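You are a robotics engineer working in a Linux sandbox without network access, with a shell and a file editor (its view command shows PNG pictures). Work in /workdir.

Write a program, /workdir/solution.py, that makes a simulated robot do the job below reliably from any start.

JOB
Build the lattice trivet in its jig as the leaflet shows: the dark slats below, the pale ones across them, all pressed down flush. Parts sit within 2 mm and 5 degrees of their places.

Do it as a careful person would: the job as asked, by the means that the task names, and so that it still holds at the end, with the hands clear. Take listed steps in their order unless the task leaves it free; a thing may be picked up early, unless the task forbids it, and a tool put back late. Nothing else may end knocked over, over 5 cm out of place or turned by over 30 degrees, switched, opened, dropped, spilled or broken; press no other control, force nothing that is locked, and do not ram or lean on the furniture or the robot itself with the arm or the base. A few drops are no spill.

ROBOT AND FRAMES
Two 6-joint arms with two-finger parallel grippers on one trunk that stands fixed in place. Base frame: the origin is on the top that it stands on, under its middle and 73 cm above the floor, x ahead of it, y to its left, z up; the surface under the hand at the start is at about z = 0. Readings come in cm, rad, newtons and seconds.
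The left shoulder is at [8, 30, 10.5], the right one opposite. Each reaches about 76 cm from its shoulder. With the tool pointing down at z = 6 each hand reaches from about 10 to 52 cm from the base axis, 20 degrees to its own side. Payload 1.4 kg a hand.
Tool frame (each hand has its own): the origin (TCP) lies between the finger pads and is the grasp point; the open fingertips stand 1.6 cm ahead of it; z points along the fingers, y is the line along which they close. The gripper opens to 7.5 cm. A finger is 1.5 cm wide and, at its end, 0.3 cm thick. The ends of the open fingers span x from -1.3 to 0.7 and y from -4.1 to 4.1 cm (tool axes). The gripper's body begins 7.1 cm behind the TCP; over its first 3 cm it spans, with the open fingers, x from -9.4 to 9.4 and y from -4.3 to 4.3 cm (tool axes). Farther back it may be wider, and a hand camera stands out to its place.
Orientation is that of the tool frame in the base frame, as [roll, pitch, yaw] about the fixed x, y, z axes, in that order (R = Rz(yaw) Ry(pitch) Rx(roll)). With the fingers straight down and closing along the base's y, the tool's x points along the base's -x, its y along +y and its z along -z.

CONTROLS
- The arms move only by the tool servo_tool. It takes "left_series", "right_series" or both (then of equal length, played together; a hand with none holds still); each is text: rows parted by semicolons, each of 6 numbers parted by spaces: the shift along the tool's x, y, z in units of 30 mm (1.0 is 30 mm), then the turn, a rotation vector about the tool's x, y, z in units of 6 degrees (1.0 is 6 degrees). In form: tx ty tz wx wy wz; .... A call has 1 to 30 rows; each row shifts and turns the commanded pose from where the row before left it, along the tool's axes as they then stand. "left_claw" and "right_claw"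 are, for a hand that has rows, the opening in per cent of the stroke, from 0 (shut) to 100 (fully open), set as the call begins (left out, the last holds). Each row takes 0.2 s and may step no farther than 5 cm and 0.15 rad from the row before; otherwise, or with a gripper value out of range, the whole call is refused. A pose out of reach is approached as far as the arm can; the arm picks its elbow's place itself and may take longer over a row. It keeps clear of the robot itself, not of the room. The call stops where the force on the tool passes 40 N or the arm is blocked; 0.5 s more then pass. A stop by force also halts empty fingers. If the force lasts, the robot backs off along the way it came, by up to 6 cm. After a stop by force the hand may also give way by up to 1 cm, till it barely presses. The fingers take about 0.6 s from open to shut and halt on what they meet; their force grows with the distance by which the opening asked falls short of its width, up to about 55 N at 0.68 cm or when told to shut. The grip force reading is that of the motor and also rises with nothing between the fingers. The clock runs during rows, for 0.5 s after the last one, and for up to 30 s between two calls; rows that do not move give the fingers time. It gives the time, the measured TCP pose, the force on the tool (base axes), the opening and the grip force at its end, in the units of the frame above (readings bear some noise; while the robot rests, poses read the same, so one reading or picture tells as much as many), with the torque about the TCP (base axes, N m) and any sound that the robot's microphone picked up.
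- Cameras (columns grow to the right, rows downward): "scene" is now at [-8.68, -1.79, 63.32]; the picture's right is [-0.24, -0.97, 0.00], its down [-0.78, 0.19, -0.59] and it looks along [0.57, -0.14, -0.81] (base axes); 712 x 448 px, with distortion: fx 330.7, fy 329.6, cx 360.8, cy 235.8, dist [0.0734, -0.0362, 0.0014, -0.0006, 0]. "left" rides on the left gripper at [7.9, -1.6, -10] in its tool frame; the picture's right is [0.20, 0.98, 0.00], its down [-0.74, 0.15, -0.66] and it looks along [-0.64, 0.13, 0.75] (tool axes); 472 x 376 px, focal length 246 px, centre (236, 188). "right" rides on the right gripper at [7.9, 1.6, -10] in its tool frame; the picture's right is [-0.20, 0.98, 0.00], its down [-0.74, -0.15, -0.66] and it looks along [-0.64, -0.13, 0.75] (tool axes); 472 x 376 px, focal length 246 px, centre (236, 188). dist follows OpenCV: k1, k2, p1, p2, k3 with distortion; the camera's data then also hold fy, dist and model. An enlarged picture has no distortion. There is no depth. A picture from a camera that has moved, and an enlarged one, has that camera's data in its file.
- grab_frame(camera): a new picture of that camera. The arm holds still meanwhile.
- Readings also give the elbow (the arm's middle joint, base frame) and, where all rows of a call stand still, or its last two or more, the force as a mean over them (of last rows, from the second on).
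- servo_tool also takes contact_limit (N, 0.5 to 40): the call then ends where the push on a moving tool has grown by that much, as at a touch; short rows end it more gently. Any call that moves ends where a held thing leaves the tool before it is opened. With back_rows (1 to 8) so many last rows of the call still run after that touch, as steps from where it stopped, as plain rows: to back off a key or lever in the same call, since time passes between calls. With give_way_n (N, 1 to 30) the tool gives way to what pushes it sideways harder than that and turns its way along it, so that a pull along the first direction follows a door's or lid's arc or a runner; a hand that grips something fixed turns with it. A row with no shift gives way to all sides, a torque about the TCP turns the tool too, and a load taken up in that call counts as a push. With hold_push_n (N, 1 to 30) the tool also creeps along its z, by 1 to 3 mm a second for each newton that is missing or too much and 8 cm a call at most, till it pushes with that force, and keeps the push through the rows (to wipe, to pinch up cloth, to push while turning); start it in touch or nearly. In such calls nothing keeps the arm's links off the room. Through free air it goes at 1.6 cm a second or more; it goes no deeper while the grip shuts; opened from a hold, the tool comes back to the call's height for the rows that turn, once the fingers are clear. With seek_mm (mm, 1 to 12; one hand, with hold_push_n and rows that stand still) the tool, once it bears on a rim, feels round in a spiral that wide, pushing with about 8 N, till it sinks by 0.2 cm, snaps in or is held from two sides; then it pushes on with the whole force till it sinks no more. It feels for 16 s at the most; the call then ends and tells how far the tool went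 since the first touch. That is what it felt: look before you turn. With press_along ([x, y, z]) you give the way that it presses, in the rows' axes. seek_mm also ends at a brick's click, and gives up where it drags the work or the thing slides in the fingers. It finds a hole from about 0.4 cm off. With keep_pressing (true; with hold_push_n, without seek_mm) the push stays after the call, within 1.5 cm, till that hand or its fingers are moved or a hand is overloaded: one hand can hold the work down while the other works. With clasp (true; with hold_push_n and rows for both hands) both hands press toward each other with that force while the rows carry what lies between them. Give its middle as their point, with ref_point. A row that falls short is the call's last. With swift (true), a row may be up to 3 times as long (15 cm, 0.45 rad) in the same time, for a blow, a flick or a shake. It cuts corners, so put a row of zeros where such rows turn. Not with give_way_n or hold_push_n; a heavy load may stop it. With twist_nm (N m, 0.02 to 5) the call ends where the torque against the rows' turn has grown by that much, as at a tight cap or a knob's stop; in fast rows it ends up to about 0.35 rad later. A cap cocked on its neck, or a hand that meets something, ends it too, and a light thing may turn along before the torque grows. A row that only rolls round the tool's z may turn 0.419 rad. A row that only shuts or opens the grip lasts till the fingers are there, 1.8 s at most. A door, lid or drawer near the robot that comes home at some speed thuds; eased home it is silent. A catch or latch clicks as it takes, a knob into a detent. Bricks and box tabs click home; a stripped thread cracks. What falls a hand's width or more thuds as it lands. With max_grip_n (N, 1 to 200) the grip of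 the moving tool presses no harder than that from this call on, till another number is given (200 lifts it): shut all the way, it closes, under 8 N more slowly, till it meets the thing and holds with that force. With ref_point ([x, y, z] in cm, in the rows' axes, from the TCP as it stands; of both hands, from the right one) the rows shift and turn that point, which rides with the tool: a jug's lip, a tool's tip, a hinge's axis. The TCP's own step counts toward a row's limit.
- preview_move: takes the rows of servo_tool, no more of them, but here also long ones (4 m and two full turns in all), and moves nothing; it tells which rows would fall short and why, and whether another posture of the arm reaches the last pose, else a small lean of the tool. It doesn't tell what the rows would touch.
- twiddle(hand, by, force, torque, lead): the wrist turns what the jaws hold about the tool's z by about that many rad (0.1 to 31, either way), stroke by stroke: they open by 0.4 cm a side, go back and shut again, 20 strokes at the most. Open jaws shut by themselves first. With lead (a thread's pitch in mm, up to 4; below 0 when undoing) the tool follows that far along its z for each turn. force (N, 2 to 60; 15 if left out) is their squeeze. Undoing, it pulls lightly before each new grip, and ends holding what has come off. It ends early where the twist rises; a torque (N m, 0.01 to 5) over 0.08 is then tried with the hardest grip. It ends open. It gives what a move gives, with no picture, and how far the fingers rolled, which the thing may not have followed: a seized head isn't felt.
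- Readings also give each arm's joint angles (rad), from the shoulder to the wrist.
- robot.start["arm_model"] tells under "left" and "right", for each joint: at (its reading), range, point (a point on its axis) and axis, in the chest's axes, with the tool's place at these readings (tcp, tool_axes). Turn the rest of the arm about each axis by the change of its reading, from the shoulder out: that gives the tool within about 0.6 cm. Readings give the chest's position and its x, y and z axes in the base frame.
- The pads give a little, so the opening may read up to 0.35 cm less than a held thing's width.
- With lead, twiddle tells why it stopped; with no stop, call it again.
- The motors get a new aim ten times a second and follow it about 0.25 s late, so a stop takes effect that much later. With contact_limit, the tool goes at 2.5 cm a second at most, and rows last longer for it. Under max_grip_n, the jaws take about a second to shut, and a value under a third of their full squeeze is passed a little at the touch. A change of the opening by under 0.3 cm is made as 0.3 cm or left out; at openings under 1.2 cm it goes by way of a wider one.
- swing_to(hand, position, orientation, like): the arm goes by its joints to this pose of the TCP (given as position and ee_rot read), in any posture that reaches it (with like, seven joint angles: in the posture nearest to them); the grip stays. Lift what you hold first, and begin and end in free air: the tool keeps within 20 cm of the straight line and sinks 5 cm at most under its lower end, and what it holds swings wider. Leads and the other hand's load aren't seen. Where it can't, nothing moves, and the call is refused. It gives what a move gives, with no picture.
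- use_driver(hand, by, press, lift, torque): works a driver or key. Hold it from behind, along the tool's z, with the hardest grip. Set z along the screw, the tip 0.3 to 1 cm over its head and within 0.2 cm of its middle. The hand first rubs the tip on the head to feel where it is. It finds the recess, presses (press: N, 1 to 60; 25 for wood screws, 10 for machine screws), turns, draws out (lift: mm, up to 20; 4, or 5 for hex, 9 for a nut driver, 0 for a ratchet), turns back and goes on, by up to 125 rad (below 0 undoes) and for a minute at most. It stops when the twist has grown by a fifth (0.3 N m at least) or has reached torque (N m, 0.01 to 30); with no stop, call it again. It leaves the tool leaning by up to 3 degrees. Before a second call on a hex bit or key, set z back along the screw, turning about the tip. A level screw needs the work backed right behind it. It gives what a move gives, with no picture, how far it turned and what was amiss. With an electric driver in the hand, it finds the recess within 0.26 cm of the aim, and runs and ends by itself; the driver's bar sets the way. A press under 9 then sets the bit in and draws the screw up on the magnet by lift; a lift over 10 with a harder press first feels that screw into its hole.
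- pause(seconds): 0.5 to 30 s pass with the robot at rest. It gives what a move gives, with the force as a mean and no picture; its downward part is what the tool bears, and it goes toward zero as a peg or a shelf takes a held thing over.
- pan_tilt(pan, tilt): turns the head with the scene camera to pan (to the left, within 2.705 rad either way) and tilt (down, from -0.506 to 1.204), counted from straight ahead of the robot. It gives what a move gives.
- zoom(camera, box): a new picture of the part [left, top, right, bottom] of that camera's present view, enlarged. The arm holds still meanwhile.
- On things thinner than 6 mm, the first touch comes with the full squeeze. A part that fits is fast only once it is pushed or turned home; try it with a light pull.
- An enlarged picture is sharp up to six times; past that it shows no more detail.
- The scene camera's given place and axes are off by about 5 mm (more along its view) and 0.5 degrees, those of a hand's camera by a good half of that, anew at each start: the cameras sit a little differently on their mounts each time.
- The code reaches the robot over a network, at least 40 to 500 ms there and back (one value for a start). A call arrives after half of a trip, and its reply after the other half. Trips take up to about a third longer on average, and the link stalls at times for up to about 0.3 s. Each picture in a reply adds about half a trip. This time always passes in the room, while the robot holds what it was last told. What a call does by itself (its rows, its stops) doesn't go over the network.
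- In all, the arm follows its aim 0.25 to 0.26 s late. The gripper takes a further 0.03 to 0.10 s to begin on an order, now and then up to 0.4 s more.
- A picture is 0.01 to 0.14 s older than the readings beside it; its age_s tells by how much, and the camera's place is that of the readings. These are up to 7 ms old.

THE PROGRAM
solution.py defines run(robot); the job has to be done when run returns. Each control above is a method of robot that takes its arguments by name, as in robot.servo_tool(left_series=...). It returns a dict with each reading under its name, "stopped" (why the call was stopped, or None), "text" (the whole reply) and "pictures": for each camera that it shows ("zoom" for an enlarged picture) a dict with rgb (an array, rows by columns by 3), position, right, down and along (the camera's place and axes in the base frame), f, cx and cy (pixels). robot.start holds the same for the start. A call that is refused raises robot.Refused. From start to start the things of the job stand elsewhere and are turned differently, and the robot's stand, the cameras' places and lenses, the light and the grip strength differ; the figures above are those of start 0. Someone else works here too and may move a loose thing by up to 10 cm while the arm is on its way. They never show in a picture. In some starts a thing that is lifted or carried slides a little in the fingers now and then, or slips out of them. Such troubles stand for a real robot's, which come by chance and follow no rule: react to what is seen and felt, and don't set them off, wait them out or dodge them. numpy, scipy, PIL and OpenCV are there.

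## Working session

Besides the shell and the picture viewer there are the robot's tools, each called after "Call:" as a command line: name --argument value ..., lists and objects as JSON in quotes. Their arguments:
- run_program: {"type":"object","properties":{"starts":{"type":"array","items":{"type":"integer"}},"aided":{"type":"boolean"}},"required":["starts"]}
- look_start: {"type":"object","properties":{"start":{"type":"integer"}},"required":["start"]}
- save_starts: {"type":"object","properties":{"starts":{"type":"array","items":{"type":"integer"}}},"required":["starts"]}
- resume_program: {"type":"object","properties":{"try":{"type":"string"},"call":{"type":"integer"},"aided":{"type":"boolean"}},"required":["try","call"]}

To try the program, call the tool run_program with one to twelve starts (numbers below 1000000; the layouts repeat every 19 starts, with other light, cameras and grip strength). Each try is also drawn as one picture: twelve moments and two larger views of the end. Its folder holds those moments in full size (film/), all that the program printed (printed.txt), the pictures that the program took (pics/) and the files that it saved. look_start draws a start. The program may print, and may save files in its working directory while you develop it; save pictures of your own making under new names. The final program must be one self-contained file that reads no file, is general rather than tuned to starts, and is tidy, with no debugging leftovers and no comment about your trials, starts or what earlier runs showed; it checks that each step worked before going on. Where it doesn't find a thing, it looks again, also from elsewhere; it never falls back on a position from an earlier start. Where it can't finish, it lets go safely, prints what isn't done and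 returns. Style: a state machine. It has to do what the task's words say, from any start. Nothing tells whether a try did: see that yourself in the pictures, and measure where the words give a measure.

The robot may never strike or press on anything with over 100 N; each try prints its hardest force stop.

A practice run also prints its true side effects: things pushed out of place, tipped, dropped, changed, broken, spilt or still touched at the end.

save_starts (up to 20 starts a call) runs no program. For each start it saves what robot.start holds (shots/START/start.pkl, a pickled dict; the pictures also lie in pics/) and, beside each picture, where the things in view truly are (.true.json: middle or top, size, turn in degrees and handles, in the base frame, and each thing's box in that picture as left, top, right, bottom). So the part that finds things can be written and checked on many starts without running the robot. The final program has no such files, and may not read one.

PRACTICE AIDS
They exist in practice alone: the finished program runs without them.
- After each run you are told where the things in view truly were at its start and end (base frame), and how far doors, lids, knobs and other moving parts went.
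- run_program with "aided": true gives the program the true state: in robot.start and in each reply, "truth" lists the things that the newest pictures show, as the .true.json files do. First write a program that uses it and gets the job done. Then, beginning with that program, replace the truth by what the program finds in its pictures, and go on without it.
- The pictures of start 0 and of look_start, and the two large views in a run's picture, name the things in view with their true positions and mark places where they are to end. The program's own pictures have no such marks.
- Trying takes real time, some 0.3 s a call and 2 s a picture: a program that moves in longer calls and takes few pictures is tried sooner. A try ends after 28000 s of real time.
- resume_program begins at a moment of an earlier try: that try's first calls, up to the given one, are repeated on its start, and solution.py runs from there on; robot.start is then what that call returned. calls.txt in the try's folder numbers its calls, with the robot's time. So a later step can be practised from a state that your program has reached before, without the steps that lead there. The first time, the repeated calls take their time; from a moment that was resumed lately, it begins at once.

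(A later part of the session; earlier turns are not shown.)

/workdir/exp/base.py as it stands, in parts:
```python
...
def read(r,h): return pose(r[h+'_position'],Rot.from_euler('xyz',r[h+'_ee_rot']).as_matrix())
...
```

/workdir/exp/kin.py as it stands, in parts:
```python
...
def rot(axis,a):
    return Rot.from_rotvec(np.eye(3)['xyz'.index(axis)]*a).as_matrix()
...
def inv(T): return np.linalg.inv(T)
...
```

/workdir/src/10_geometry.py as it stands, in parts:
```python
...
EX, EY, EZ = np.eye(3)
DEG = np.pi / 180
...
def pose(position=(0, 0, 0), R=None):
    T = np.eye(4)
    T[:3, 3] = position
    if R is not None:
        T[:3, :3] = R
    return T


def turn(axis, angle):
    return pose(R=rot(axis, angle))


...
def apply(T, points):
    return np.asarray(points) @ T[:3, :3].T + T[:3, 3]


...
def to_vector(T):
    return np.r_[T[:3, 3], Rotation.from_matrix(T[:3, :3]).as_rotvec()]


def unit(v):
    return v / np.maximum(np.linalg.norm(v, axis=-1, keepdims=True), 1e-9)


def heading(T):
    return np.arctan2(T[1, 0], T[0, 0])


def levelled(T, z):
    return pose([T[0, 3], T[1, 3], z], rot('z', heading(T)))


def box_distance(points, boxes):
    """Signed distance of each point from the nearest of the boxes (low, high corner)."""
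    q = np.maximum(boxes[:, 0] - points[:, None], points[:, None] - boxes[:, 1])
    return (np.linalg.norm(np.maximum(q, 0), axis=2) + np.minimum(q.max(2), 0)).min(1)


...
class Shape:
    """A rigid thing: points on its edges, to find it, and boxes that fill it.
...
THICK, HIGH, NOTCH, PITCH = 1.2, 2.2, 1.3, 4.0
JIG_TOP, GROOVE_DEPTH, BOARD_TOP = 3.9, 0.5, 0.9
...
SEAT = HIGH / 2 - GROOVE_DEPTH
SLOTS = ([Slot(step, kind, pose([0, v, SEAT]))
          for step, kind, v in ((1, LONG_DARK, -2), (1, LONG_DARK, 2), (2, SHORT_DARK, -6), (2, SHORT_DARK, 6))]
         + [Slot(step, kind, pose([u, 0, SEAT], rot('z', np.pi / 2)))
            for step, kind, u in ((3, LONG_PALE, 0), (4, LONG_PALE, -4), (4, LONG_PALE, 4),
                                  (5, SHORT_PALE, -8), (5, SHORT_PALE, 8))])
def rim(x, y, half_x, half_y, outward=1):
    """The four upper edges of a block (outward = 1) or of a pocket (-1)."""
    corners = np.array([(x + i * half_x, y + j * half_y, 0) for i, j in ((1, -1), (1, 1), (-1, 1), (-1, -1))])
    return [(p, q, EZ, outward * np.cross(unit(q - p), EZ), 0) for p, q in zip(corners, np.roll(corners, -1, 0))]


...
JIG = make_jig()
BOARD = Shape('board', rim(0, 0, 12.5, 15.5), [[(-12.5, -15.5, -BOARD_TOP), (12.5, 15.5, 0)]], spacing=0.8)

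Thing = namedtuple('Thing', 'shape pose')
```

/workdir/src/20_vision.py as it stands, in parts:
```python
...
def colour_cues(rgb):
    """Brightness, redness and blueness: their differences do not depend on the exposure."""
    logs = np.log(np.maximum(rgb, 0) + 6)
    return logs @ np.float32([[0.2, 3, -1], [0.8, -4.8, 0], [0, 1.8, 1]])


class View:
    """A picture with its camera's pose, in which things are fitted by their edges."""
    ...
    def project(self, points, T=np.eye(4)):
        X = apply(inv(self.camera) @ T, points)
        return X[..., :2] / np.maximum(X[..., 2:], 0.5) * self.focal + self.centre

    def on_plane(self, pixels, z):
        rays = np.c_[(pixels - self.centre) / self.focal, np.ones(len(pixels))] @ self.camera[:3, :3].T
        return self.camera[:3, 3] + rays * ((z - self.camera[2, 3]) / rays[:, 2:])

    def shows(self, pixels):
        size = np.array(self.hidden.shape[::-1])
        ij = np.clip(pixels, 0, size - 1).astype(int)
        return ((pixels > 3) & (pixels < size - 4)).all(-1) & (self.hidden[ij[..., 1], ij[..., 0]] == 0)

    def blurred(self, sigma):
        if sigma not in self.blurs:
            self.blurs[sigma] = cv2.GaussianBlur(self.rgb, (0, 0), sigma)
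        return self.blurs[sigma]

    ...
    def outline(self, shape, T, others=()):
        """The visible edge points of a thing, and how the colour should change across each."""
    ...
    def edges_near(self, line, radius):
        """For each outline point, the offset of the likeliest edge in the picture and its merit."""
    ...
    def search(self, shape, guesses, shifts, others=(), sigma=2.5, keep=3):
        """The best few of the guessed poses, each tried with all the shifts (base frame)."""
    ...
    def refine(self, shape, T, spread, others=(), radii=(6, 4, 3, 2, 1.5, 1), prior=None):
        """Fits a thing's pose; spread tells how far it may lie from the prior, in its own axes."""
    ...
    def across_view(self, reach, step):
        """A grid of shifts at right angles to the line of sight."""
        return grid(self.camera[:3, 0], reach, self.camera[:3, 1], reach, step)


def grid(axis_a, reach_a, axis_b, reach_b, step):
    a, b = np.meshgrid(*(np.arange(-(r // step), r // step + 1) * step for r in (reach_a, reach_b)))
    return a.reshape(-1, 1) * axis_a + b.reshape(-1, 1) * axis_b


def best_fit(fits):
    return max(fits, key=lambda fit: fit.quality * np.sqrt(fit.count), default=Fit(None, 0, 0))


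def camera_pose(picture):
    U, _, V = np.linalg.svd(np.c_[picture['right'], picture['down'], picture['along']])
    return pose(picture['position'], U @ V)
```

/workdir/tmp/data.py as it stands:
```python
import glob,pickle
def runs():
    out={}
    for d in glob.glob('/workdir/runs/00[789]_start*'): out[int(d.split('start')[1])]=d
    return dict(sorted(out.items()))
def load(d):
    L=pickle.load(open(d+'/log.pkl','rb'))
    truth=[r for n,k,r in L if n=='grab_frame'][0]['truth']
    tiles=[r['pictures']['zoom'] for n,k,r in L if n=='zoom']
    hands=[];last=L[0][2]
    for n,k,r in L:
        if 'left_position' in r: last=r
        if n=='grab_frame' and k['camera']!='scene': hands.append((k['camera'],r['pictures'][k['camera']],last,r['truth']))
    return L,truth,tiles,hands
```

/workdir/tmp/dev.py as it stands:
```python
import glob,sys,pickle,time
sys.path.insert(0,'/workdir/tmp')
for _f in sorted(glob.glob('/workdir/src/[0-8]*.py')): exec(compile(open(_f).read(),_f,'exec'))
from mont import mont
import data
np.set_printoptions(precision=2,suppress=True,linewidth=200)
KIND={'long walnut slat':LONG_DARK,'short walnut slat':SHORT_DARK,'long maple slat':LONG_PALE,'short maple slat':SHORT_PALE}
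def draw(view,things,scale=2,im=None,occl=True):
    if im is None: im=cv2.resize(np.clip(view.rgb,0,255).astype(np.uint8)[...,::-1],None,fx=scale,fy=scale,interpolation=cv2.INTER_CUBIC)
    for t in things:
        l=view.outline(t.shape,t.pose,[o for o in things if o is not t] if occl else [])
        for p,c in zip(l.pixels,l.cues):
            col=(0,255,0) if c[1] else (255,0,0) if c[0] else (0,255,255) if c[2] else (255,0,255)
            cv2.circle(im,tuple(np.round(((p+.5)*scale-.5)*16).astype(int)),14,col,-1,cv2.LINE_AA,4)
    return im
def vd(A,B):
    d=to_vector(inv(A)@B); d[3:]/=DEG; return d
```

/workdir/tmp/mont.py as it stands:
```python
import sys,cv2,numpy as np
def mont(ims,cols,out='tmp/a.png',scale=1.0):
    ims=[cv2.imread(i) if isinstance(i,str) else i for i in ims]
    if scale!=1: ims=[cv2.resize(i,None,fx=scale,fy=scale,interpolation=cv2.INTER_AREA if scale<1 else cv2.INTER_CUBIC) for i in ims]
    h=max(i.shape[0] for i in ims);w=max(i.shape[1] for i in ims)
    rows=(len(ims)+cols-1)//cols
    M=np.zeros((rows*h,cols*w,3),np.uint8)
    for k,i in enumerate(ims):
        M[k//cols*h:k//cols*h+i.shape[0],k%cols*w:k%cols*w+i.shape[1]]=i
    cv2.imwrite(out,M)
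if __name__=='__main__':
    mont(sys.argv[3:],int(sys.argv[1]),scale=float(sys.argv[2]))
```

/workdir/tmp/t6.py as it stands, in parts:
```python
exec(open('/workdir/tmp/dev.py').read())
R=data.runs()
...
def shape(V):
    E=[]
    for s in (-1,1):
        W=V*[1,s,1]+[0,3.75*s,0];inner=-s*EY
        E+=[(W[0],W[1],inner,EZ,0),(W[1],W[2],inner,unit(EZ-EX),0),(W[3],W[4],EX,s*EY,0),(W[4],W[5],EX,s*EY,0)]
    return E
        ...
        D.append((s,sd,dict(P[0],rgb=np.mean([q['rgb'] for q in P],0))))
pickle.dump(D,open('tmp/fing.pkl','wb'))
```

```bash
cd /workdir; cat > tmp/t7.py <<'E'
exec(open('/workdir/tmp/dev.py').read())
def mount(s):
    a=unit(np.array([-.643,.134*s,.754]));r=unit(np.cross(a,[0,0,-1.]))
    if r[1]<0:r=-r
    return pose([7.89,-1.655*s,-9.885],np.c_[r,np.cross(a,r),a])
D=pickle.load(open('tmp/fing.pkl','rb'))
V=np.array([[.6,0,1.6],[-.6,0,1.6],[-2.6,0,-.8],[.65,.22,1.55],[.94,.6,-1.36],[.9,2.3,-4.5]])
def edges(V):
    E=[]
    for s in (-1,1):
        W=V*[1,s,1]+[0,3.75*s,0];inner=-s*EY
        E+=[(W[0],W[1],inner,EZ,0),(W[1],W[2],inner,unit(EZ-EX),0),(W[3],W[4],EX,s*EY,0),(W[4],W[5],EX,s*EY,0)]
    return E
mk=lambda V:Shape('finger',edges(V),[[(0,0,-50),(.3,.3,-49)]],spacing=.15)
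views=[View(p,mount(sd)) for s,sd,p in D]
Ts=[None]*len(D)
for it in range(6):
    S=mk(V);obs=[]
    for i,v in enumerate(views):
        if it<2: Ts[i]=v.search(S,[np.eye(4)],v.across_view(1.2,.08),keep=1)[0]
        f=v.refine(S,Ts[i],[.4,.4,.4,.004,.004,.004],prior=np.eye(4),radii=(6,4,3,2,2) if it<3 else (2,1.5,1));Ts[i]=f.pose
        for k,e in enumerate(edges(V)):
            l=v.outline(Shape('finger',[e],S.boxes,.15),f.pose);o,m=v.edges_near(l,3 if it<3 else 1.5)
            obs.append((i,k,l.pixels+o[:,None]*l.inward,m))
    def res(x):
        W=V+x.reshape(6,3)*[[0,0,1],[1,0,1],[1,0,0],[1,1,0],[1,1,1],[1,1,0]];E=edges(W);out=[]
        for i,k,px,m in obs:
            a,b=views[i].project(np.array(E[k][:2]),Ts[i]);t=unit(b-a);out.append(((px-a)@[-t[1],t[0]])*m)
        return np.r_[np.concatenate(out),x*8],W
    r=least_squares(lambda x:res(x)[0],np.zeros(18),loss='soft_l1',f_scale=.5);V=res(r.x)[1]
    m=np.array([to_vector(inv(T)) for T in Ts]);print(it,np.median(abs(r.fun)),V.ravel(),'\n  ',m.mean(0)*[1,1,1,57,57,57],m.std(0)*[1,1,1,57,57,57])
    V=V-m[:,:3].mean(0)*0
S=mk(V)
mont([draw(views[i],[Thing(S,Ts[i])],3)[350:950,200:1250] for i in (0,1,8,13,20,25)],2,scale=.9)
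print(m[::2].mean(0),m[1::2].mean(0))
E
python3 tmp/t7.py
```

```text
0 0.2112883977317887 [ 0.6   0.    1.76 -0.54  0.    1.73 -2.52  0.   -0.8   0.71  0.24  1.55  0.75  0.69 -1.08  0.8   2.11 -4.5 ] 
   [ 0.03  0.02  0.16 -0.01 -0.17  0.01] [0.24 0.21 0.27 0.15 0.03 0.03]
1 0.08850753326704466 [ 0.6   0.    1.75 -0.51  0.    1.76 -2.53  0.   -0.8   0.7   0.26  1.55  0.74  0.7  -1.04  0.79  2.1  -4.5 ] 
   [ 0.04  0.02  0.15 -0.02 -0.14  0.01] [0.24 0.21 0.28 0.17 0.09 0.08]
2 0.08193182723362297 [ 0.6   0.    1.74 -0.5   0.    1.76 -2.53  0.   -0.8   0.69  0.27  1.55  0.73  0.7  -1.03  0.78  2.11 -4.5 ] 
   [ 0.05  0.02  0.14 -0.02 -0.06  0.01] [0.24 0.21 0.28 0.17 0.09 0.08]
3 0.0825966430009174 [ 0.6   0.    1.74 -0.49  0.    1.76 -2.53  0.   -0.8   0.69  0.27  1.55  0.72  0.71 -1.03  0.77  2.13 -4.5 ] 
   [ 0.05  0.02  0.14 -0.02 -0.02  0.01] [0.24 0.21 0.28 0.16 0.07 0.08]
4 0.07935536751999189 [ 0.6   0.    1.73 -0.48  0.    1.76 -2.53  0.   -0.8   0.69  0.27  1.55  0.72  0.71 -1.02  0.75  2.14 -4.5 ] 
   [ 0.05  0.02  0.13 -0.02 -0.01  0.01] [0.24 0.21 0.28 0.15 0.07 0.07]
5 0.07988668422988447 [ 0.6   0.    1.73 -0.48  0.    1.75 -2.52  0.   -0.8   0.69  0.27  1.55  0.71  0.72 -1.02  0.74  2.15 -4.5 ] 
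   [ 0.05  0.02  0.13 -0.02 -0.01  0.01] [0.24 0.21 0.28 0.14 0.07 0.07]
[-0.02  0.01  0.18  0.   -0.   -0.  ] [ 0.13  0.03  0.08 -0.   -0.    0.  ]
```

View /workdir/tmp/a.png

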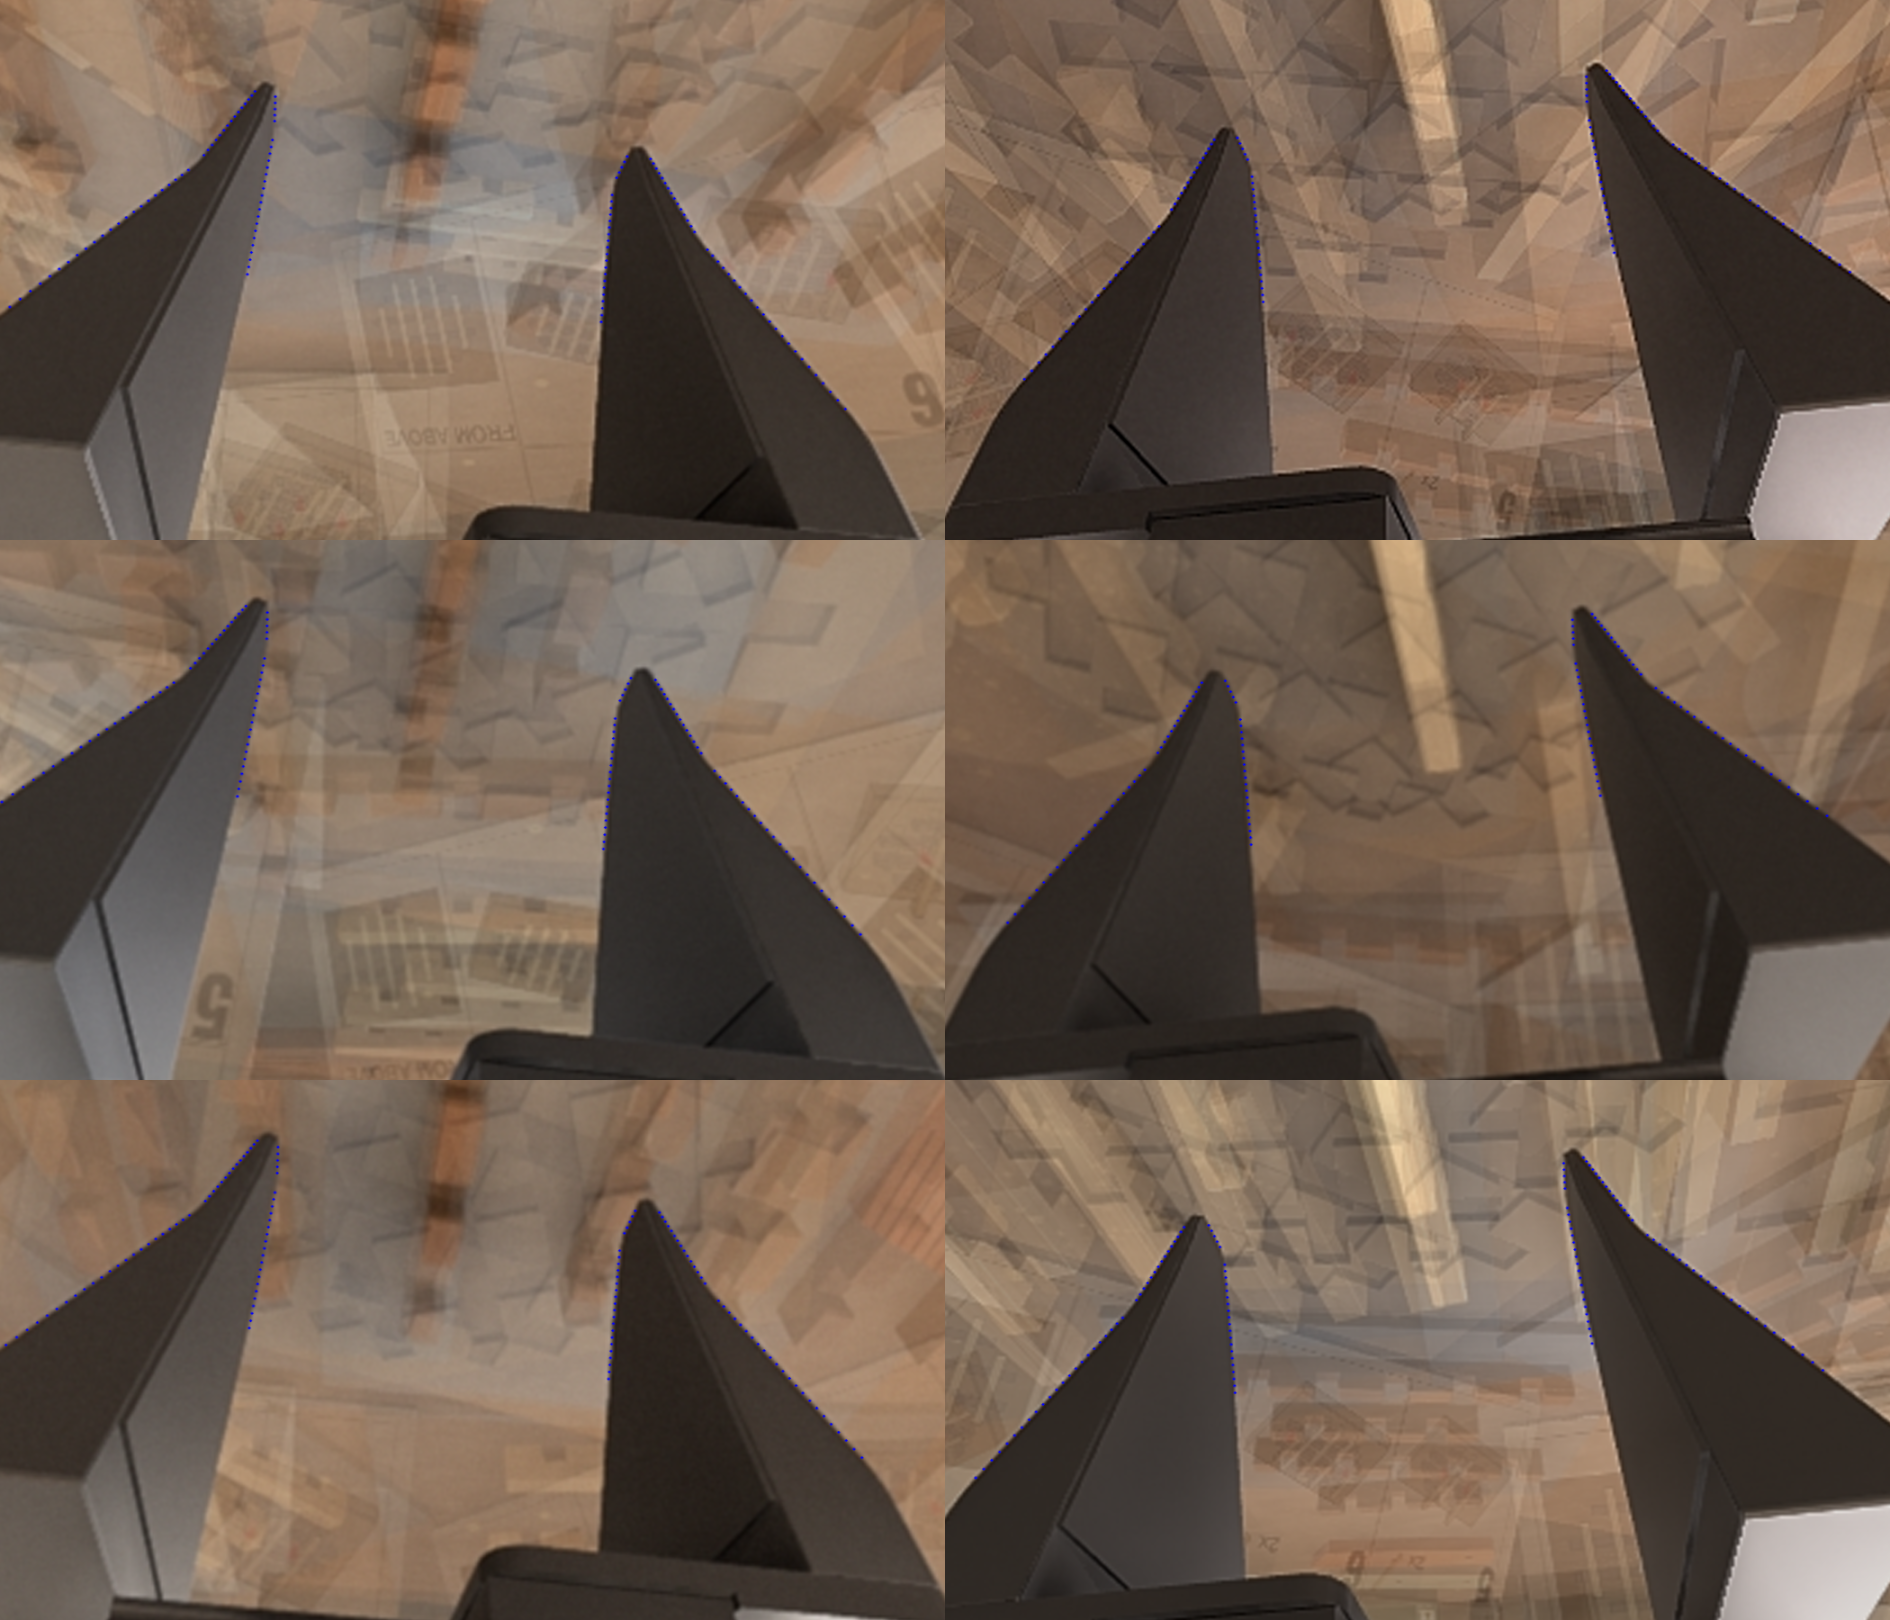

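```bash
cd /workdir; cat > tmp/t8.py <<'E'
exec(open('/workdir/tmp/dev.py').read())
import json
for s in range(19):
    T=json.load(open(glob.glob(f'shots/{s}/pics/*scene.true.json')[0]))
    T=T if isinstance(T,list) else T['things']
    L,truth,tiles,hands=data.load(data.runs()[s+19])
    al={t['name']:t for n,k,r in L if 'truth' in r for t in r['truth'] if not t['name'].endswith('slat')}
    al.update({t['name']:t for t in T if not t['name'].endswith('slat')})
    print(s,*['%s %s %d'%(n[:9],t['centre'][:2],t['yaw']) for n,t in al.items() if 'leaflet' in n or 'jig' in n and 'trivet' in n])
    if s==0: print([(n,t['size'],t['centre']) for n,t in al.items()])
    for t in truth:
        if t['name'].endswith('slat') and (t['centre'][2]<1.3 or t['tilt']>20):
            P=pose(t['centre'],rot('z',t['yaw']*DEG));Lh=t['size'][0]/2;w=1.1 if 60<t['tilt']<120 else .6
            xs=np.linspace(-Lh+1,Lh-1,5);out=[]
            for sd in (-1,1):
                pts=apply(P,np.c_[xs,xs*0+sd*w,xs*0]);pts[:,2]=.45
                d={n:box_distance(apply(inv(pose(o['centre'],rot('z',o['yaw']*DEG))),pts),np.array([[-np.array(o['size'])/2,np.array(o['size'])/2]])) for n,o in al.items()}
                n=min(d,key=lambda n:d[n].min());out.append('%s %s'%(n[:12],np.round(d[n],1)))
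            print('    ',t['name'],t['centre'],t['yaw'],t['tilt'],*out)
E
python3 tmp/t8.py
```

```text
0 trivet ji [42.2, -8.3] 83 trivet le [67.3, -7.4] -90
[('trivet jig', [26.0, 21.0, 3.9], [42.2, -8.3, 2.0]), ('dark slat board', [25.0, 31.0, 0.9], [37.6, 23.8, 0.5]), ('pale slat board', [25.0, 31.0, 0.9], [40.1, -38.6, 0.5]), ('orange featherboard', [19.8, 5.4, 1.4], [38.4, 51.0, 0.7]), ('new featherboard', [19.8, 5.4, 1.4], [38.4, 60.5, 0.7]), ('trivet leaflet', [42.0, 19.3, 26.5], [67.3, -7.4, 13.3]), ('black star knob', [4.3, 3.8, 2.7], [28.5, 70.5, 1.4]), ('broken featherboard', [19.8, 5.4, 1.4], [51.0, 82.1, 0.7])]
     long maple slat [33.2, -22.8, 1.1] 173.0 180 trivet jig [1.9 1.9 1.9 2.  4.8] pale slat bo [1.8 2.2 2.7 3.2 3.6]
1 trivet ji [35.0, 2.0] -90 trivet le [62.5, 2.0] -90
     long walnut slat [26.9, 17.0, 0.6] 1.0 90 trivet jig [7.1 2.5 0.9 1.  1.1] dark slat bo [2.7 0.5 1.3 2.  2.8]
     short maple slat [30.4, -40.2, 0.6] 176.0 90 pale slat bo [0.2 0.2 0.1 0.1 0.1] pale slat bo [2.4 2.3 2.3 2.3 2.3]
2 trivet ji [35.5, 11.3] -76 trivet le [67.5, 12.0] -90
     short walnut slat [36.2, 56.9, 0.6] -6.0 90 dark slat bo [0.5 0.6 0.6 0.7 0.7] dark slat bo [2.7 2.8 2.8 2.9 2.9]
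3 trivet ji [34.5, -7.1] 92 trivet le [66.7, -6.0] -90
4 trivet ji [38.0, 4.1] -90 trivet le [66.0, 1.2] -92
5 trivet ji [40.0, -3.0] -90 trivet le [68.2, -3.6] -90
6 trivet ji [21.8, -4.9] -20 trivet le [57.4, -3.5] -91
7 trivet ji [33.5, 11.6] 23 trivet le [67.5, 12.7] -92
     short maple slat [31.6, -31.8, 1.1] 0.0 0 pale slat bo [1.4 1.4 1.4 1.4 1.4] pale slat bo [0.2 0.2 0.2 0.2 0.2]
8 trivet ji [40.0, 2.0] -90 trivet le [67.9, 2.9] -89
     long walnut slat [46.3, 17.8, 0.6] -172.0 90 dark slat bo [1.  1.1 1.2 1.2 1.3] trivet jig [6.2 2.5 1.7 1.  0.4]
     short maple slat [43.4, -44.1, 0.6] 0.0 90 pale slat bo [4.1 4.1 4.  4.  4. ] pale slat bo [1.9 1.9 1.8 1.8 1.8]
9 trivet ji [34.2, 5.6] -80 trivet le [62.5, 7.0] -90
     short maple slat [40.2, -38.8, 1.1] 166.0 180 pale slat bo [3.1 2.7 2.2 1.8 1.3] pale slat bo [4.3 3.8 3.4 2.9 2.5]
10 trivet ji [32.3, 1.9] -113 trivet le [66.3, 3.6] -90
11 trivet ji [41.9, -3.7] 100 trivet le [67.2, -2.4] -90
12 trivet ji [38.1, -0.8] 180 trivet le [66.8, 2.9] -91
13 trivet ji [35.3, 7.2] -84 trivet le [67.0, 5.6] -87
     short walnut slat [39.4, 25.3, 0.6] -180.0 90 dark slat bo [1.7 1.6 1.5 1.4 1.3] trivet jig [3.1 3.2 3.5 3.8 4.1]
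     short maple slat [48.1, -9.5, 0.6] -177.0 90 pale slat bo [3.3 3.2 3.1 3.  2.9] pale slat bo [1.1 1.  0.9 0.8 0.7]
14 trivet ji [40.0, -3.0] -90 trivet le [67.3, -3.9] -90
15 trivet ji [37.6, 10.8] -5 trivet le [62.7, 8.1] -90
16 trivet ji [31.6, -5.8] -15 trivet le [66.6, -11.0] -93
     long walnut slat [33.9, 13.5, 0.6] 172.0 90 dark slat bo [3.2 2.5 1.7 1.  0.2] dark slat bo [5.4 4.6 3.9 3.2 2.4]
17 trivet ji [40.0, 12.0] -90 trivet le [68.0, 10.2] -90
     long maple slat [34.3, -5.1, 0.6] 176.0 90 pale slat bo [2.7 3.2 3.7 4.1 4.6] pale slat bo [0.5 1.  1.5 2.  2.4]
18 trivet ji [31.1, 12.2] -116 trivet le [57.5, 12.0] -90
```

```bash
cd /workdir; cat > tmp/t9.py <<'E'
exec(open('/workdir/tmp/dev.py').read())
import json
d=pickle.load(open('shots/0/start.pkl','rb'));p=d['pictures']['scene']
K=np.array([[p['f'],0,p['cx']-.5],[0,p['fy'],p['cy']-.5],[0,0,1]]);C=camera_pose(p)
px=np.array([[207,52],[390,36],[394,166],[233,186.]])
u=cv2.undistortPoints(px[:,None],K,np.array(p['dist']))[:,0]
def f(x):
    lean,h,x0,y0,yaw=x
    X=apply(pose([x0,y0,0],rot('z',yaw)@rot('y',lean)),[[0,21,h],[0,-21,h],[0,-21,0],[0,21,0]])
    X=apply(inv(C),X);return ((X[:,:2]/X[:,2:]-u)*330).ravel()
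r=least_squares(f,[.3,28,57,-7,0]);print(r.x,r.x[0]/DEG,r.fun)
print(p.keys())
L,truth,tiles,hands=data.load(data.runs()[20]);print(L[-1][2]['left_joint angles'],L[-1][2]['left_position'],L[-1][2]['left_ee_rot'])
print([ (k['box'],r['pictures']['zoom']['f'],r['pictures']['zoom']['cx'],r['pictures']['zoom']['cy']) for n,k,r in L if n=='zoom'], L[3][2]['pictures']['scene']['f'])
E
python3 tmp/t9.py
```

```text
[ 0.55 30.83 58.33 -6.31 -0.08] 31.3821985010439 [-1.83 -1.41 -1.91  1.98 -0.63  1.86  4.81 -1.16]
dict_keys(['position', 'right', 'down', 'along', 'f', 'cx', 'cy', 'fy', 'dist', 'model', 'age_s', 'rgb'])
[-0.695, 0.154, 0.0, 1.452, 1.398, 1.573, 0.002] [28.79, 49.04, 17.34] [3.14, 0.14, -2.445]
[([40, 100, 240, 226], 1100.7, 1131.6, 484.4), ([40, 220, 240, 346], 1098.5, 1128.8, 57.0), ([190, 100, 390, 226], 1091.7, 604.6, 484.2), ([190, 220, 390, 346], 1088.7, 604.0, 56.7), ([340, 100, 540, 226], 1091.7, 77.3, 484.2), ([340, 220, 540, 346], 1088.7, 78.1, 56.7), ([490, 100, 690, 226], 1100.7, -452.5, 484.4), ([490, 220, 690, 346], 1098.5, -449.1, 57.0)] 303.6
```

```bash
cd /workdir; python3 - <<'E'
s=open('src/10_geometry.py').read()
s=s.replace('''
Thing = namedtuple''','''LEAFLET = Shape('leaflet', rim(6, 0, 6, 21)[1:], [[(0, -21, -1), (31, 21, 0)]], spacing=0.8)
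LEAFLET_SLOPE = 62 * DEG

Thing = namedtuple''')
open('src/10_geometry.py','w').write(s)
E
cat > src/30_survey.py <<'E'
# ------------------------------------------------------- finding the things

CELL = 0.25
AREA = (6, 70, -66, 70)
ROLLS = np.arange(4) * np.pi / 2
GOOD_JIG, GOOD_SLAT = 0.4, 0.45


def stitch(tiles, camera, focal=900):
    """One view from several enlargements of the same camera, with their exposures matched."""
    spans = np.array([(np.array([(0, 0), t['rgb'].shape[1::-1]]) - (t['cx'], t['cy'])) * focal / t['f'] for t in tiles])
    low, size = spans[:, 0].min(0), np.ptp(spans.reshape(-1, 2), axis=0).astype(int)
    total, weight = np.zeros((size[1], size[0], 3), np.float32), np.zeros((size[1], size[0]), np.float32)
    for tile, span in zip(tiles, spans):
        scale = focal / tile['f']
        warp = np.c_[np.eye(2) * scale, span[0] - low + (scale - 1) / 2]
        rgb = cv2.warpAffine(tile['rgb'].astype(np.float32), warp, size, flags=cv2.INTER_CUBIC)
        fade = np.outer(*(np.clip(np.minimum(np.arange(n), np.arange(n)[::-1]) - 3, 0, 40) for n in tile['rgb'].shape[:2]))
        share = cv2.warpAffine(fade.astype(np.float32), warp, size)
        both = (share > 1) & (weight > 1)
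        if both.any():
            rgb *= np.median((total[both].sum(1) / weight[both] + 1) / (rgb[both].sum(1) + 1))
        total += rgb * share[..., None]
        weight += share
    view = View({'rgb': total / np.maximum(weight, 1e-3)[..., None], 'f': focal, 'cx': -low[0], 'cy': -low[1]}, camera)
    view.hidden = cv2.dilate((weight < 1).astype(np.uint8), np.ones((7, 7)))
    return view


def from_above(view, z):
    """Colour cues of the work area as if seen from above, with the mask of what the view shows."""
    x, y = np.meshgrid(np.arange(*AREA[:2], CELL), np.arange(*AREA[2:], CELL))
    pixels = view.project(np.dstack([x, y, np.full_like(x, z)])).astype(np.float32)
    return colour_cues(cv2.remap(view.blurred(0.7), pixels, None, cv2.INTER_LINEAR)), view.shows(pixels)


def cell_place(column, row, z):
    return np.array([AREA[0] + column * CELL, AREA[2] + row * CELL, z])


def colour_at(view, points):
    pixels = view.project(points)
    column, row = pixels[view.shows(pixels)].round().astype(int).T
    return np.median(colour_cues(view.blurred(0.7)[row, column]), axis=0) if len(row) else np.full(3, np.nan)


def jig_colour(view, jig):
    line = view.outline(JIG, jig)
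    rim_points = line.points[(abs(line.points[:, :2]) > (12.9, 10.4)).any(1)]
    return colour_at(view, apply(jig, rim_points * 0.94))


def fit_jig(view, guess, reach, turns=(0,), others=(), spread=(2, 2, 2, 0.1, 0.1, 0.1)):
    guesses = view.search(JIG, [guess @ turn('z', a) for a in turns], view.across_view(reach, 0.25), others, keep=4)
    return best_fit(view.refine(JIG, T, spread, others, radii=(8, 6, 4, 3, 2, 1.5, 1, 1)) for T in guesses)


def find_jig(view):
    """The jig is the one large yellowish thing in the work area."""
    cues, shown = from_above(view, JIG_TOP)
    cues -= np.median(cues[shown], axis=0)
    yellow = shown & (cues[..., 2] < -0.12) & (cues[..., 1] < 0.15)
    mass = cv2.GaussianBlur(yellow.astype(np.float32), (0, 0), 6 / CELL)
    return fit_jig(view, pose(cell_place(*cv2.minMaxLoc(mass)[3], JIG_TOP)), 4, np.arange(0, 180, 4) * DEG)


def find_boards(view, jig):
    cues, shown = from_above(view, BOARD_TOP)
    blue = shown & (cues[..., 2] > jig_colour(view, jig)[2] + 0.5)
    blue = cv2.morphologyEx(blue.astype(np.uint8), cv2.MORPH_OPEN, np.ones((3, 3)))
    mass = cv2.GaussianBlur(blue.astype(np.float32), (0, 0), 8 / CELL)
    boards, others = [], [Thing(JIG, jig)]
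    for _ in range(3):
        cell = cv2.minMaxLoc(mass)[3]
        cv2.circle(mass, cell, int(22 / CELL), 0, -1)
        guesses = [pose(cell_place(*cell, BOARD_TOP), rot('z', a)) for a in np.arange(0, 180, 3) * DEG]
        fit = best_fit(view.refine(BOARD, T, [2, 2, 0.02, 0.002, 0.002, 0.1], others)
                       for T in view.search(BOARD, guesses, grid(EX, 7, EY, 7, 0.4), others))
        if fit.quality > 0.4 and all(np.linalg.norm(fit.pose[:3, 3] - b.pose[:3, 3]) > 20 for b in boards):
            boards.append(Thing(BOARD, fit.pose))
    return boards


def find_leaflet(view, jig):
    guesses = [pose([60, jig[1, 3], 0], rot('z', a) @ rot('y', -LEAFLET_SLOPE)) for a in np.arange(-8, 9, 2) * DEG]
    fit = best_fit(view.refine(LEAFLET, T, [1, 1, 1, 0.05, 0.05, 0.05])
                   for T in view.search(LEAFLET, guesses, grid(EX, 18, EY, 12, 0.4), [Thing(JIG, jig)]))
    return [Thing(LEAFLET, fit.pose)] if fit.quality > 0.3 else []


def ground_under(points, things):
    """Height of what lies at each of the points: the table or one of the things."""
    z = np.zeros(len(points))
    for thing in things:
        M = inv(thing.pose)
        start, down = apply(M, points * [1, 1, 0])[:, None], M[:3, 2] + 1e-9
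        a, b = (thing.shape.boxes[:, 0] - start) / down, (thing.shape.boxes[:, 1] - start) / down
        bottom, top = np.minimum(a, b).max(2), np.maximum(a, b).min(2)
        z = np.maximum(z, np.where(bottom < top, top, 0).max(1))
    return z


def rest_poses(kind, centre, yaw, roll, things):
    """How a slat may come to rest on the things: level, or tipped over an edge."""
    s = np.linspace(-kind.length / 2, kind.length / 2, 41)
    z = ground_under(centre + s[:, None] * rot('z', yaw)[:, 0], things)
    slopes = np.tan(np.r_[0, np.arange(-35, 35.1, 0.5) * DEG])
    heights = (z - slopes[:, None] * s).max(1)
    picks = {np.argmin(heights + slopes * off + 1e-6 * abs(slopes)) for off in (-0.7, 0.7)}
    half = (HIGH if abs(np.cos(roll)) > 0.5 else THICK) / 2
    return [pose([*centre[:2], heights[k] + half], rot('z', yaw) @ rot('y', -np.arctan(slopes[k])) @ rot('x', roll))
            for k in picks]


def slat_map(cues, look, reference):
    """High where the colour is that of a slat; the reference is the jig's colour in the same camera."""
    light, red, blue = np.moveaxis(cues - reference, -1, 0)
    if look == 'dark':
        return np.clip(red, 0, 0.6) - 0.3 * np.maximum(abs(blue + 0.2) - 0.4, 0)
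    return light - np.maximum(red - 0.05, 0) - 1.5 * np.maximum(abs(blue - 0.35) - 0.15, 0)


def bar_candidates(view, kind, reference, z, count, allowed=None):
    """Places and headings of the best bars of a slat's size and colour, if they lie at the height z."""
    cues, shown = from_above(view, z)
    image = slat_map(cues, kind.look, reference).astype(np.float32)
    half, side = round(kind.length / 2 / CELL), round(2.2 / CELL)
    size = int(np.hypot(*image.shape))
    best, angles = np.full(image.shape, -9, np.float32), np.zeros(image.shape)
    image[~shown] = np.median(image[shown]) if shown.any() else 0
    for angle in np.arange(0, 180, 3):
        warp = cv2.getRotationMatrix2D((image.shape[1] / 2, image.shape[0] / 2), float(angle), 1)
        warp[:, 2] += (size - np.array(image.shape[::-1])) / 2
        turned = cv2.warpAffine(image, warp, (size, size), borderMode=cv2.BORDER_REPLICATE)
        strip = cv2.blur(turned, (17, 4))
        ridge = np.clip(strip - np.maximum(np.roll(strip, side, 0), np.roll(strip, -side, 0)), -0.1, 0.25)
        beyond = np.maximum(np.roll(ridge, half + 10, 1), np.roll(ridge, -half - 10, 1))
        score = cv2.blur(ridge, (2 * half - 9, 1)) + 0.05 * cv2.blur(strip, (2 * half - 9, 1)) - 0.3 * np.maximum(beyond, 0)
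        score = cv2.warpAffine(score, warp, image.shape[::-1], flags=cv2.WARP_INVERSE_MAP | cv2.INTER_LINEAR)
        angles[score > best] = angle * DEG
        best = np.maximum(best, score)
    best[~shown if allowed is None else ~(shown & allowed)] = -9
    found = []
    while len(found) < count and best.max() > 0.04:
        cell = cv2.minMaxLoc(best)[3]
        yaw = angles[cell[::-1]]
        found.append((cell_place(*cell, z), yaw))
        cv2.ellipse(best, cell, (half, 7), yaw / DEG, 0, 360, -9, -1)
    return found


def has_slat_colour(view, kind, T, reference):
    points = np.vstack([np.linspace(low, high, 5) for low, high in kind.boxes[1:].mean(1, keepdims=True)
                        + [(-0.4, 0, 0), (0.4, 0, 0)]])
    points = apply(T, points * [1, 0, 0]) + EZ * abs(T[2, 1:3]) @ [THICK / 2, HIGH / 2]
    light, red, blue = colour_at(view, points) - reference
    return red > 0.25 and blue > -0.7 if kind.look == 'dark' else red < 0.15 and 0.1 < blue < 0.75 and light > -0.5


def fit_bar(view, kind, place, yaw, things):
    """The best fit of a slat, in any of its four attitudes, to a bar seen at this place."""
    guesses, fits = [], []
    for level in (0, BOARD_TOP, JIG_TOP, JIG_TOP + SEAT + HIGH / 2):
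        for roll in ROLLS:
            half = (HIGH if abs(np.cos(roll)) > 0.5 else THICK) / 2
            centre = view.on_plane(view.project(place[None]), level + half * (1 if kind.look == 'dark' else 1.8))[0]
            guesses += [(roll, T) for T in rest_poses(kind, centre, yaw, roll, things) if abs(T[2, 3] - half - level) < 1.2]
    way = rot('z', yaw)
    shifts = grid(way[:, 0], 2.4, way[:, 1], 1.2, 0.2)
    for roll in ROLLS:
        tried = [T @ pose(R=T[:3, :3].T @ rot('z', a * DEG) @ T[:3, :3])
                 for r, T in guesses if r == roll for a in (-6, -3, 0, 3, 6)]
        for T in view.search(kind, tried, shifts, things, sigma=1.8, keep=2):
            fits.append((view.refine(kind, T, rest_spread(T, 0.4, 0.05), things, radii=(3, 2, 1.5)), roll))
    settled = []
    for fit, roll in sorted(fits, key=lambda f: -f[0].quality * np.sqrt(f[0].count))[:3]:
        pixel = view.project(fit.pose[None, :3, 3])
        for dz in (-0.6, 0, 0.6):
            centre = view.on_plane(pixel, fit.pose[2, 3] + dz)[0]
            for T in rest_poses(kind, centre, heading(fit.pose), roll, things):
                T[:3, 3] = view.on_plane(pixel, T[2, 3])[0]
                if not any(abs(T - S).max() < 0.01 for S in settled):
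                    settled.append(T)
    return best_fit(view.refine(kind, T, rest_spread(T, 0.08, 0.01), things, radii=(4, 3, 2, 1.5, 1)) for T in settled)


def rest_spread(T, height, tilt):
    """The spread for fitting a slat that is free to slide and turn, but hardly to rise or tilt."""
    upright = abs(T[2, 2]) > 0.7
    return [1, 1, height, tilt, tilt, 0.1] if upright else [1, height, 1, tilt, 0.1, tilt]


def overlap(a, b):
    """The share of slat a that runs along slat b."""
    s = np.linspace(-0.5, 0.5, 21)[:, None] * a.shape.length * EX
    return (box_distance(apply(inv(b.pose) @ a.pose, s), b.shape.boxes) < 0.8).mean()


def find_slats(view, wanted, reference, things):
    """Finds up to so many slats of each kind (a list of kinds) besides the known things."""
    fits = []
    known = [t for t in things if isinstance(t.shape, Slat)]
    for kind in dict.fromkeys(wanted):
        alike = sum(k.look == kind.look for k in wanted + [t.shape for t in known])
        for place, yaw in bar_candidates(view, kind, reference, 2.5, alike + 1):
            fit = fit_bar(view, kind, place, yaw, things)
            if fit.quality > GOOD_SLAT and has_slat_colour(view, kind, fit.pose, reference):
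                fits.append((fit.quality * np.sqrt(fit.count), Thing(kind, fit.pose)))
    found = []
    for _, slat in sorted(fits, key=lambda f: -f[0]):
        spare = wanted.count(slat.shape) - sum(t.shape is slat.shape for t in found)
        if spare and all(overlap(slat, t) < 0.4 for t in found + known):
            found.append(slat)
    return found


E
cat > tmp/t10.py <<'E'
exec(open('/workdir/tmp/dev.py').read())
R=data.runs();ims=[]
sel=[int(a) for a in sys.argv[1:]] or list(R)
for s in sel:
    L,truth,tiles,hands=data.load(R[s]);t0=time.time()
    v=stitch(tiles,camera_pose(tiles[0]))
    f=find_jig(v);J=levelled(f.pose,JIG_TOP);v.camera=J@inv(f.pose)@v.camera
    t=truth[0];Jt=pose(t['centre'][:2]+[3.9],rot('z',t['yaw']*DEG))
    if abs(vd(Jt,J)[5])>90:Jt=Jt@turn('z',np.pi)
    G=Jt@inv(J)
    B=find_boards(v,J);Lf=find_leaflet(v,J);t1=time.time()
    things=[Thing(JIG,J)]+B
    ref=jig_colour(v,J)
    S=find_slats(v,[x.kind for x in SLOTS],ref,things)
    print(s,'jig %.2f'%f.quality,vd(Jt,J)[[0,1,5]],'boards',len(B),'leaf',[(G@l.pose)[:2,3] for l in Lf],'slats',len(S),'t %.1f %.1f'%(t1-t0,time.time()-t1))
    for x in S:
        W=G@x.pose
        c=[t for t in truth if KIND.get(t['name']) is x.shape] or [truth[0]]
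        t=min(c,key=lambda t:np.linalg.norm(W[:3,3]-t['centre']))
        e=W[:3,3]-t['centre'];ey=(heading(W)/DEG-t['yaw']+90)%180-90;tilt=np.arccos(np.clip(W[2,2],-1,1))/DEG
        q=v.refine(x.shape,x.pose,[.01]*6,things,radii=(1,))
        if abs(e).max()>.45 or abs(ey)>1.6 or abs(tilt-t['tilt'])>3 or q.quality<.6: print('   ',x.shape.name,t['centre'],e,'%.1f tilt %.0f/%d q %.2f'%(ey,tilt,t['tilt'],q.quality))
    if len(sel)<5: ims.append(draw(v,things+Lf+S,1))
if ims: mont(ims,1)
E
python3 tmp/t10.py 20 27
```

```text
Traceback (most recent call last):
  File "/workdir/tmp/t10.py", line 14, in <module>
    S=find_slats(v,[x.kind for x in SLOTS],ref,things)
  File "/workdir/src/30_survey.py", line 207, in find_slats
    if fit.quality > GOOD_SLAT and has_slat_colour(view, kind, fit.pose, reference):
                                   ~~~~~~~~~~~~~~~^^^^^^^^^^^^^^^^^^^^^^^^^^^^^^^^^
  File "/workdir/src/30_survey.py", line 155, in has_slat_colour
    points = apply(T, points * [1, 0, 0]) + EZ * abs(T[2, 1:3]) @ [THICK / 2, HIGH / 2]
                                            ~~~^~~~~~~~~~~~~~~~
ValueError: operands could not be broadcast together with shapes (3,) (2,) 
```

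```bash
cd /workdir; python3 - <<'E'
s=open('src/30_survey.py').read()
a=s.index("    points = np.vstack([np.linspace(low");b=s.index("    light, red, blue = colour_at")
s=s[:a]+"""    teeth = kind.boxes[1:, :, 0].mean(1)[:, None] + np.linspace(-0.6, 0.6, 5)
    points = apply(T, teeth.reshape(-1, 1) * EX) + EZ * (abs(T[2, 1]) * THICK + abs(T[2, 2]) * HIGH) / 2
"""+s[b:]
open('src/30_survey.py','w').write(s)
E
python3 tmp/t10.py 20 27
```

```text
20 jig 0.76 [ 0.81 -0.15  0.1 ] boards 2 leaf [array([52.88,  2.  ])] slats 8 t 4.1 4.7
27 jig 0.76 [ 1.44 -0.19  0.6 ] boards 2 leaf [array([58.37,  2.83])] slats 7 t 4.1 4.5
```

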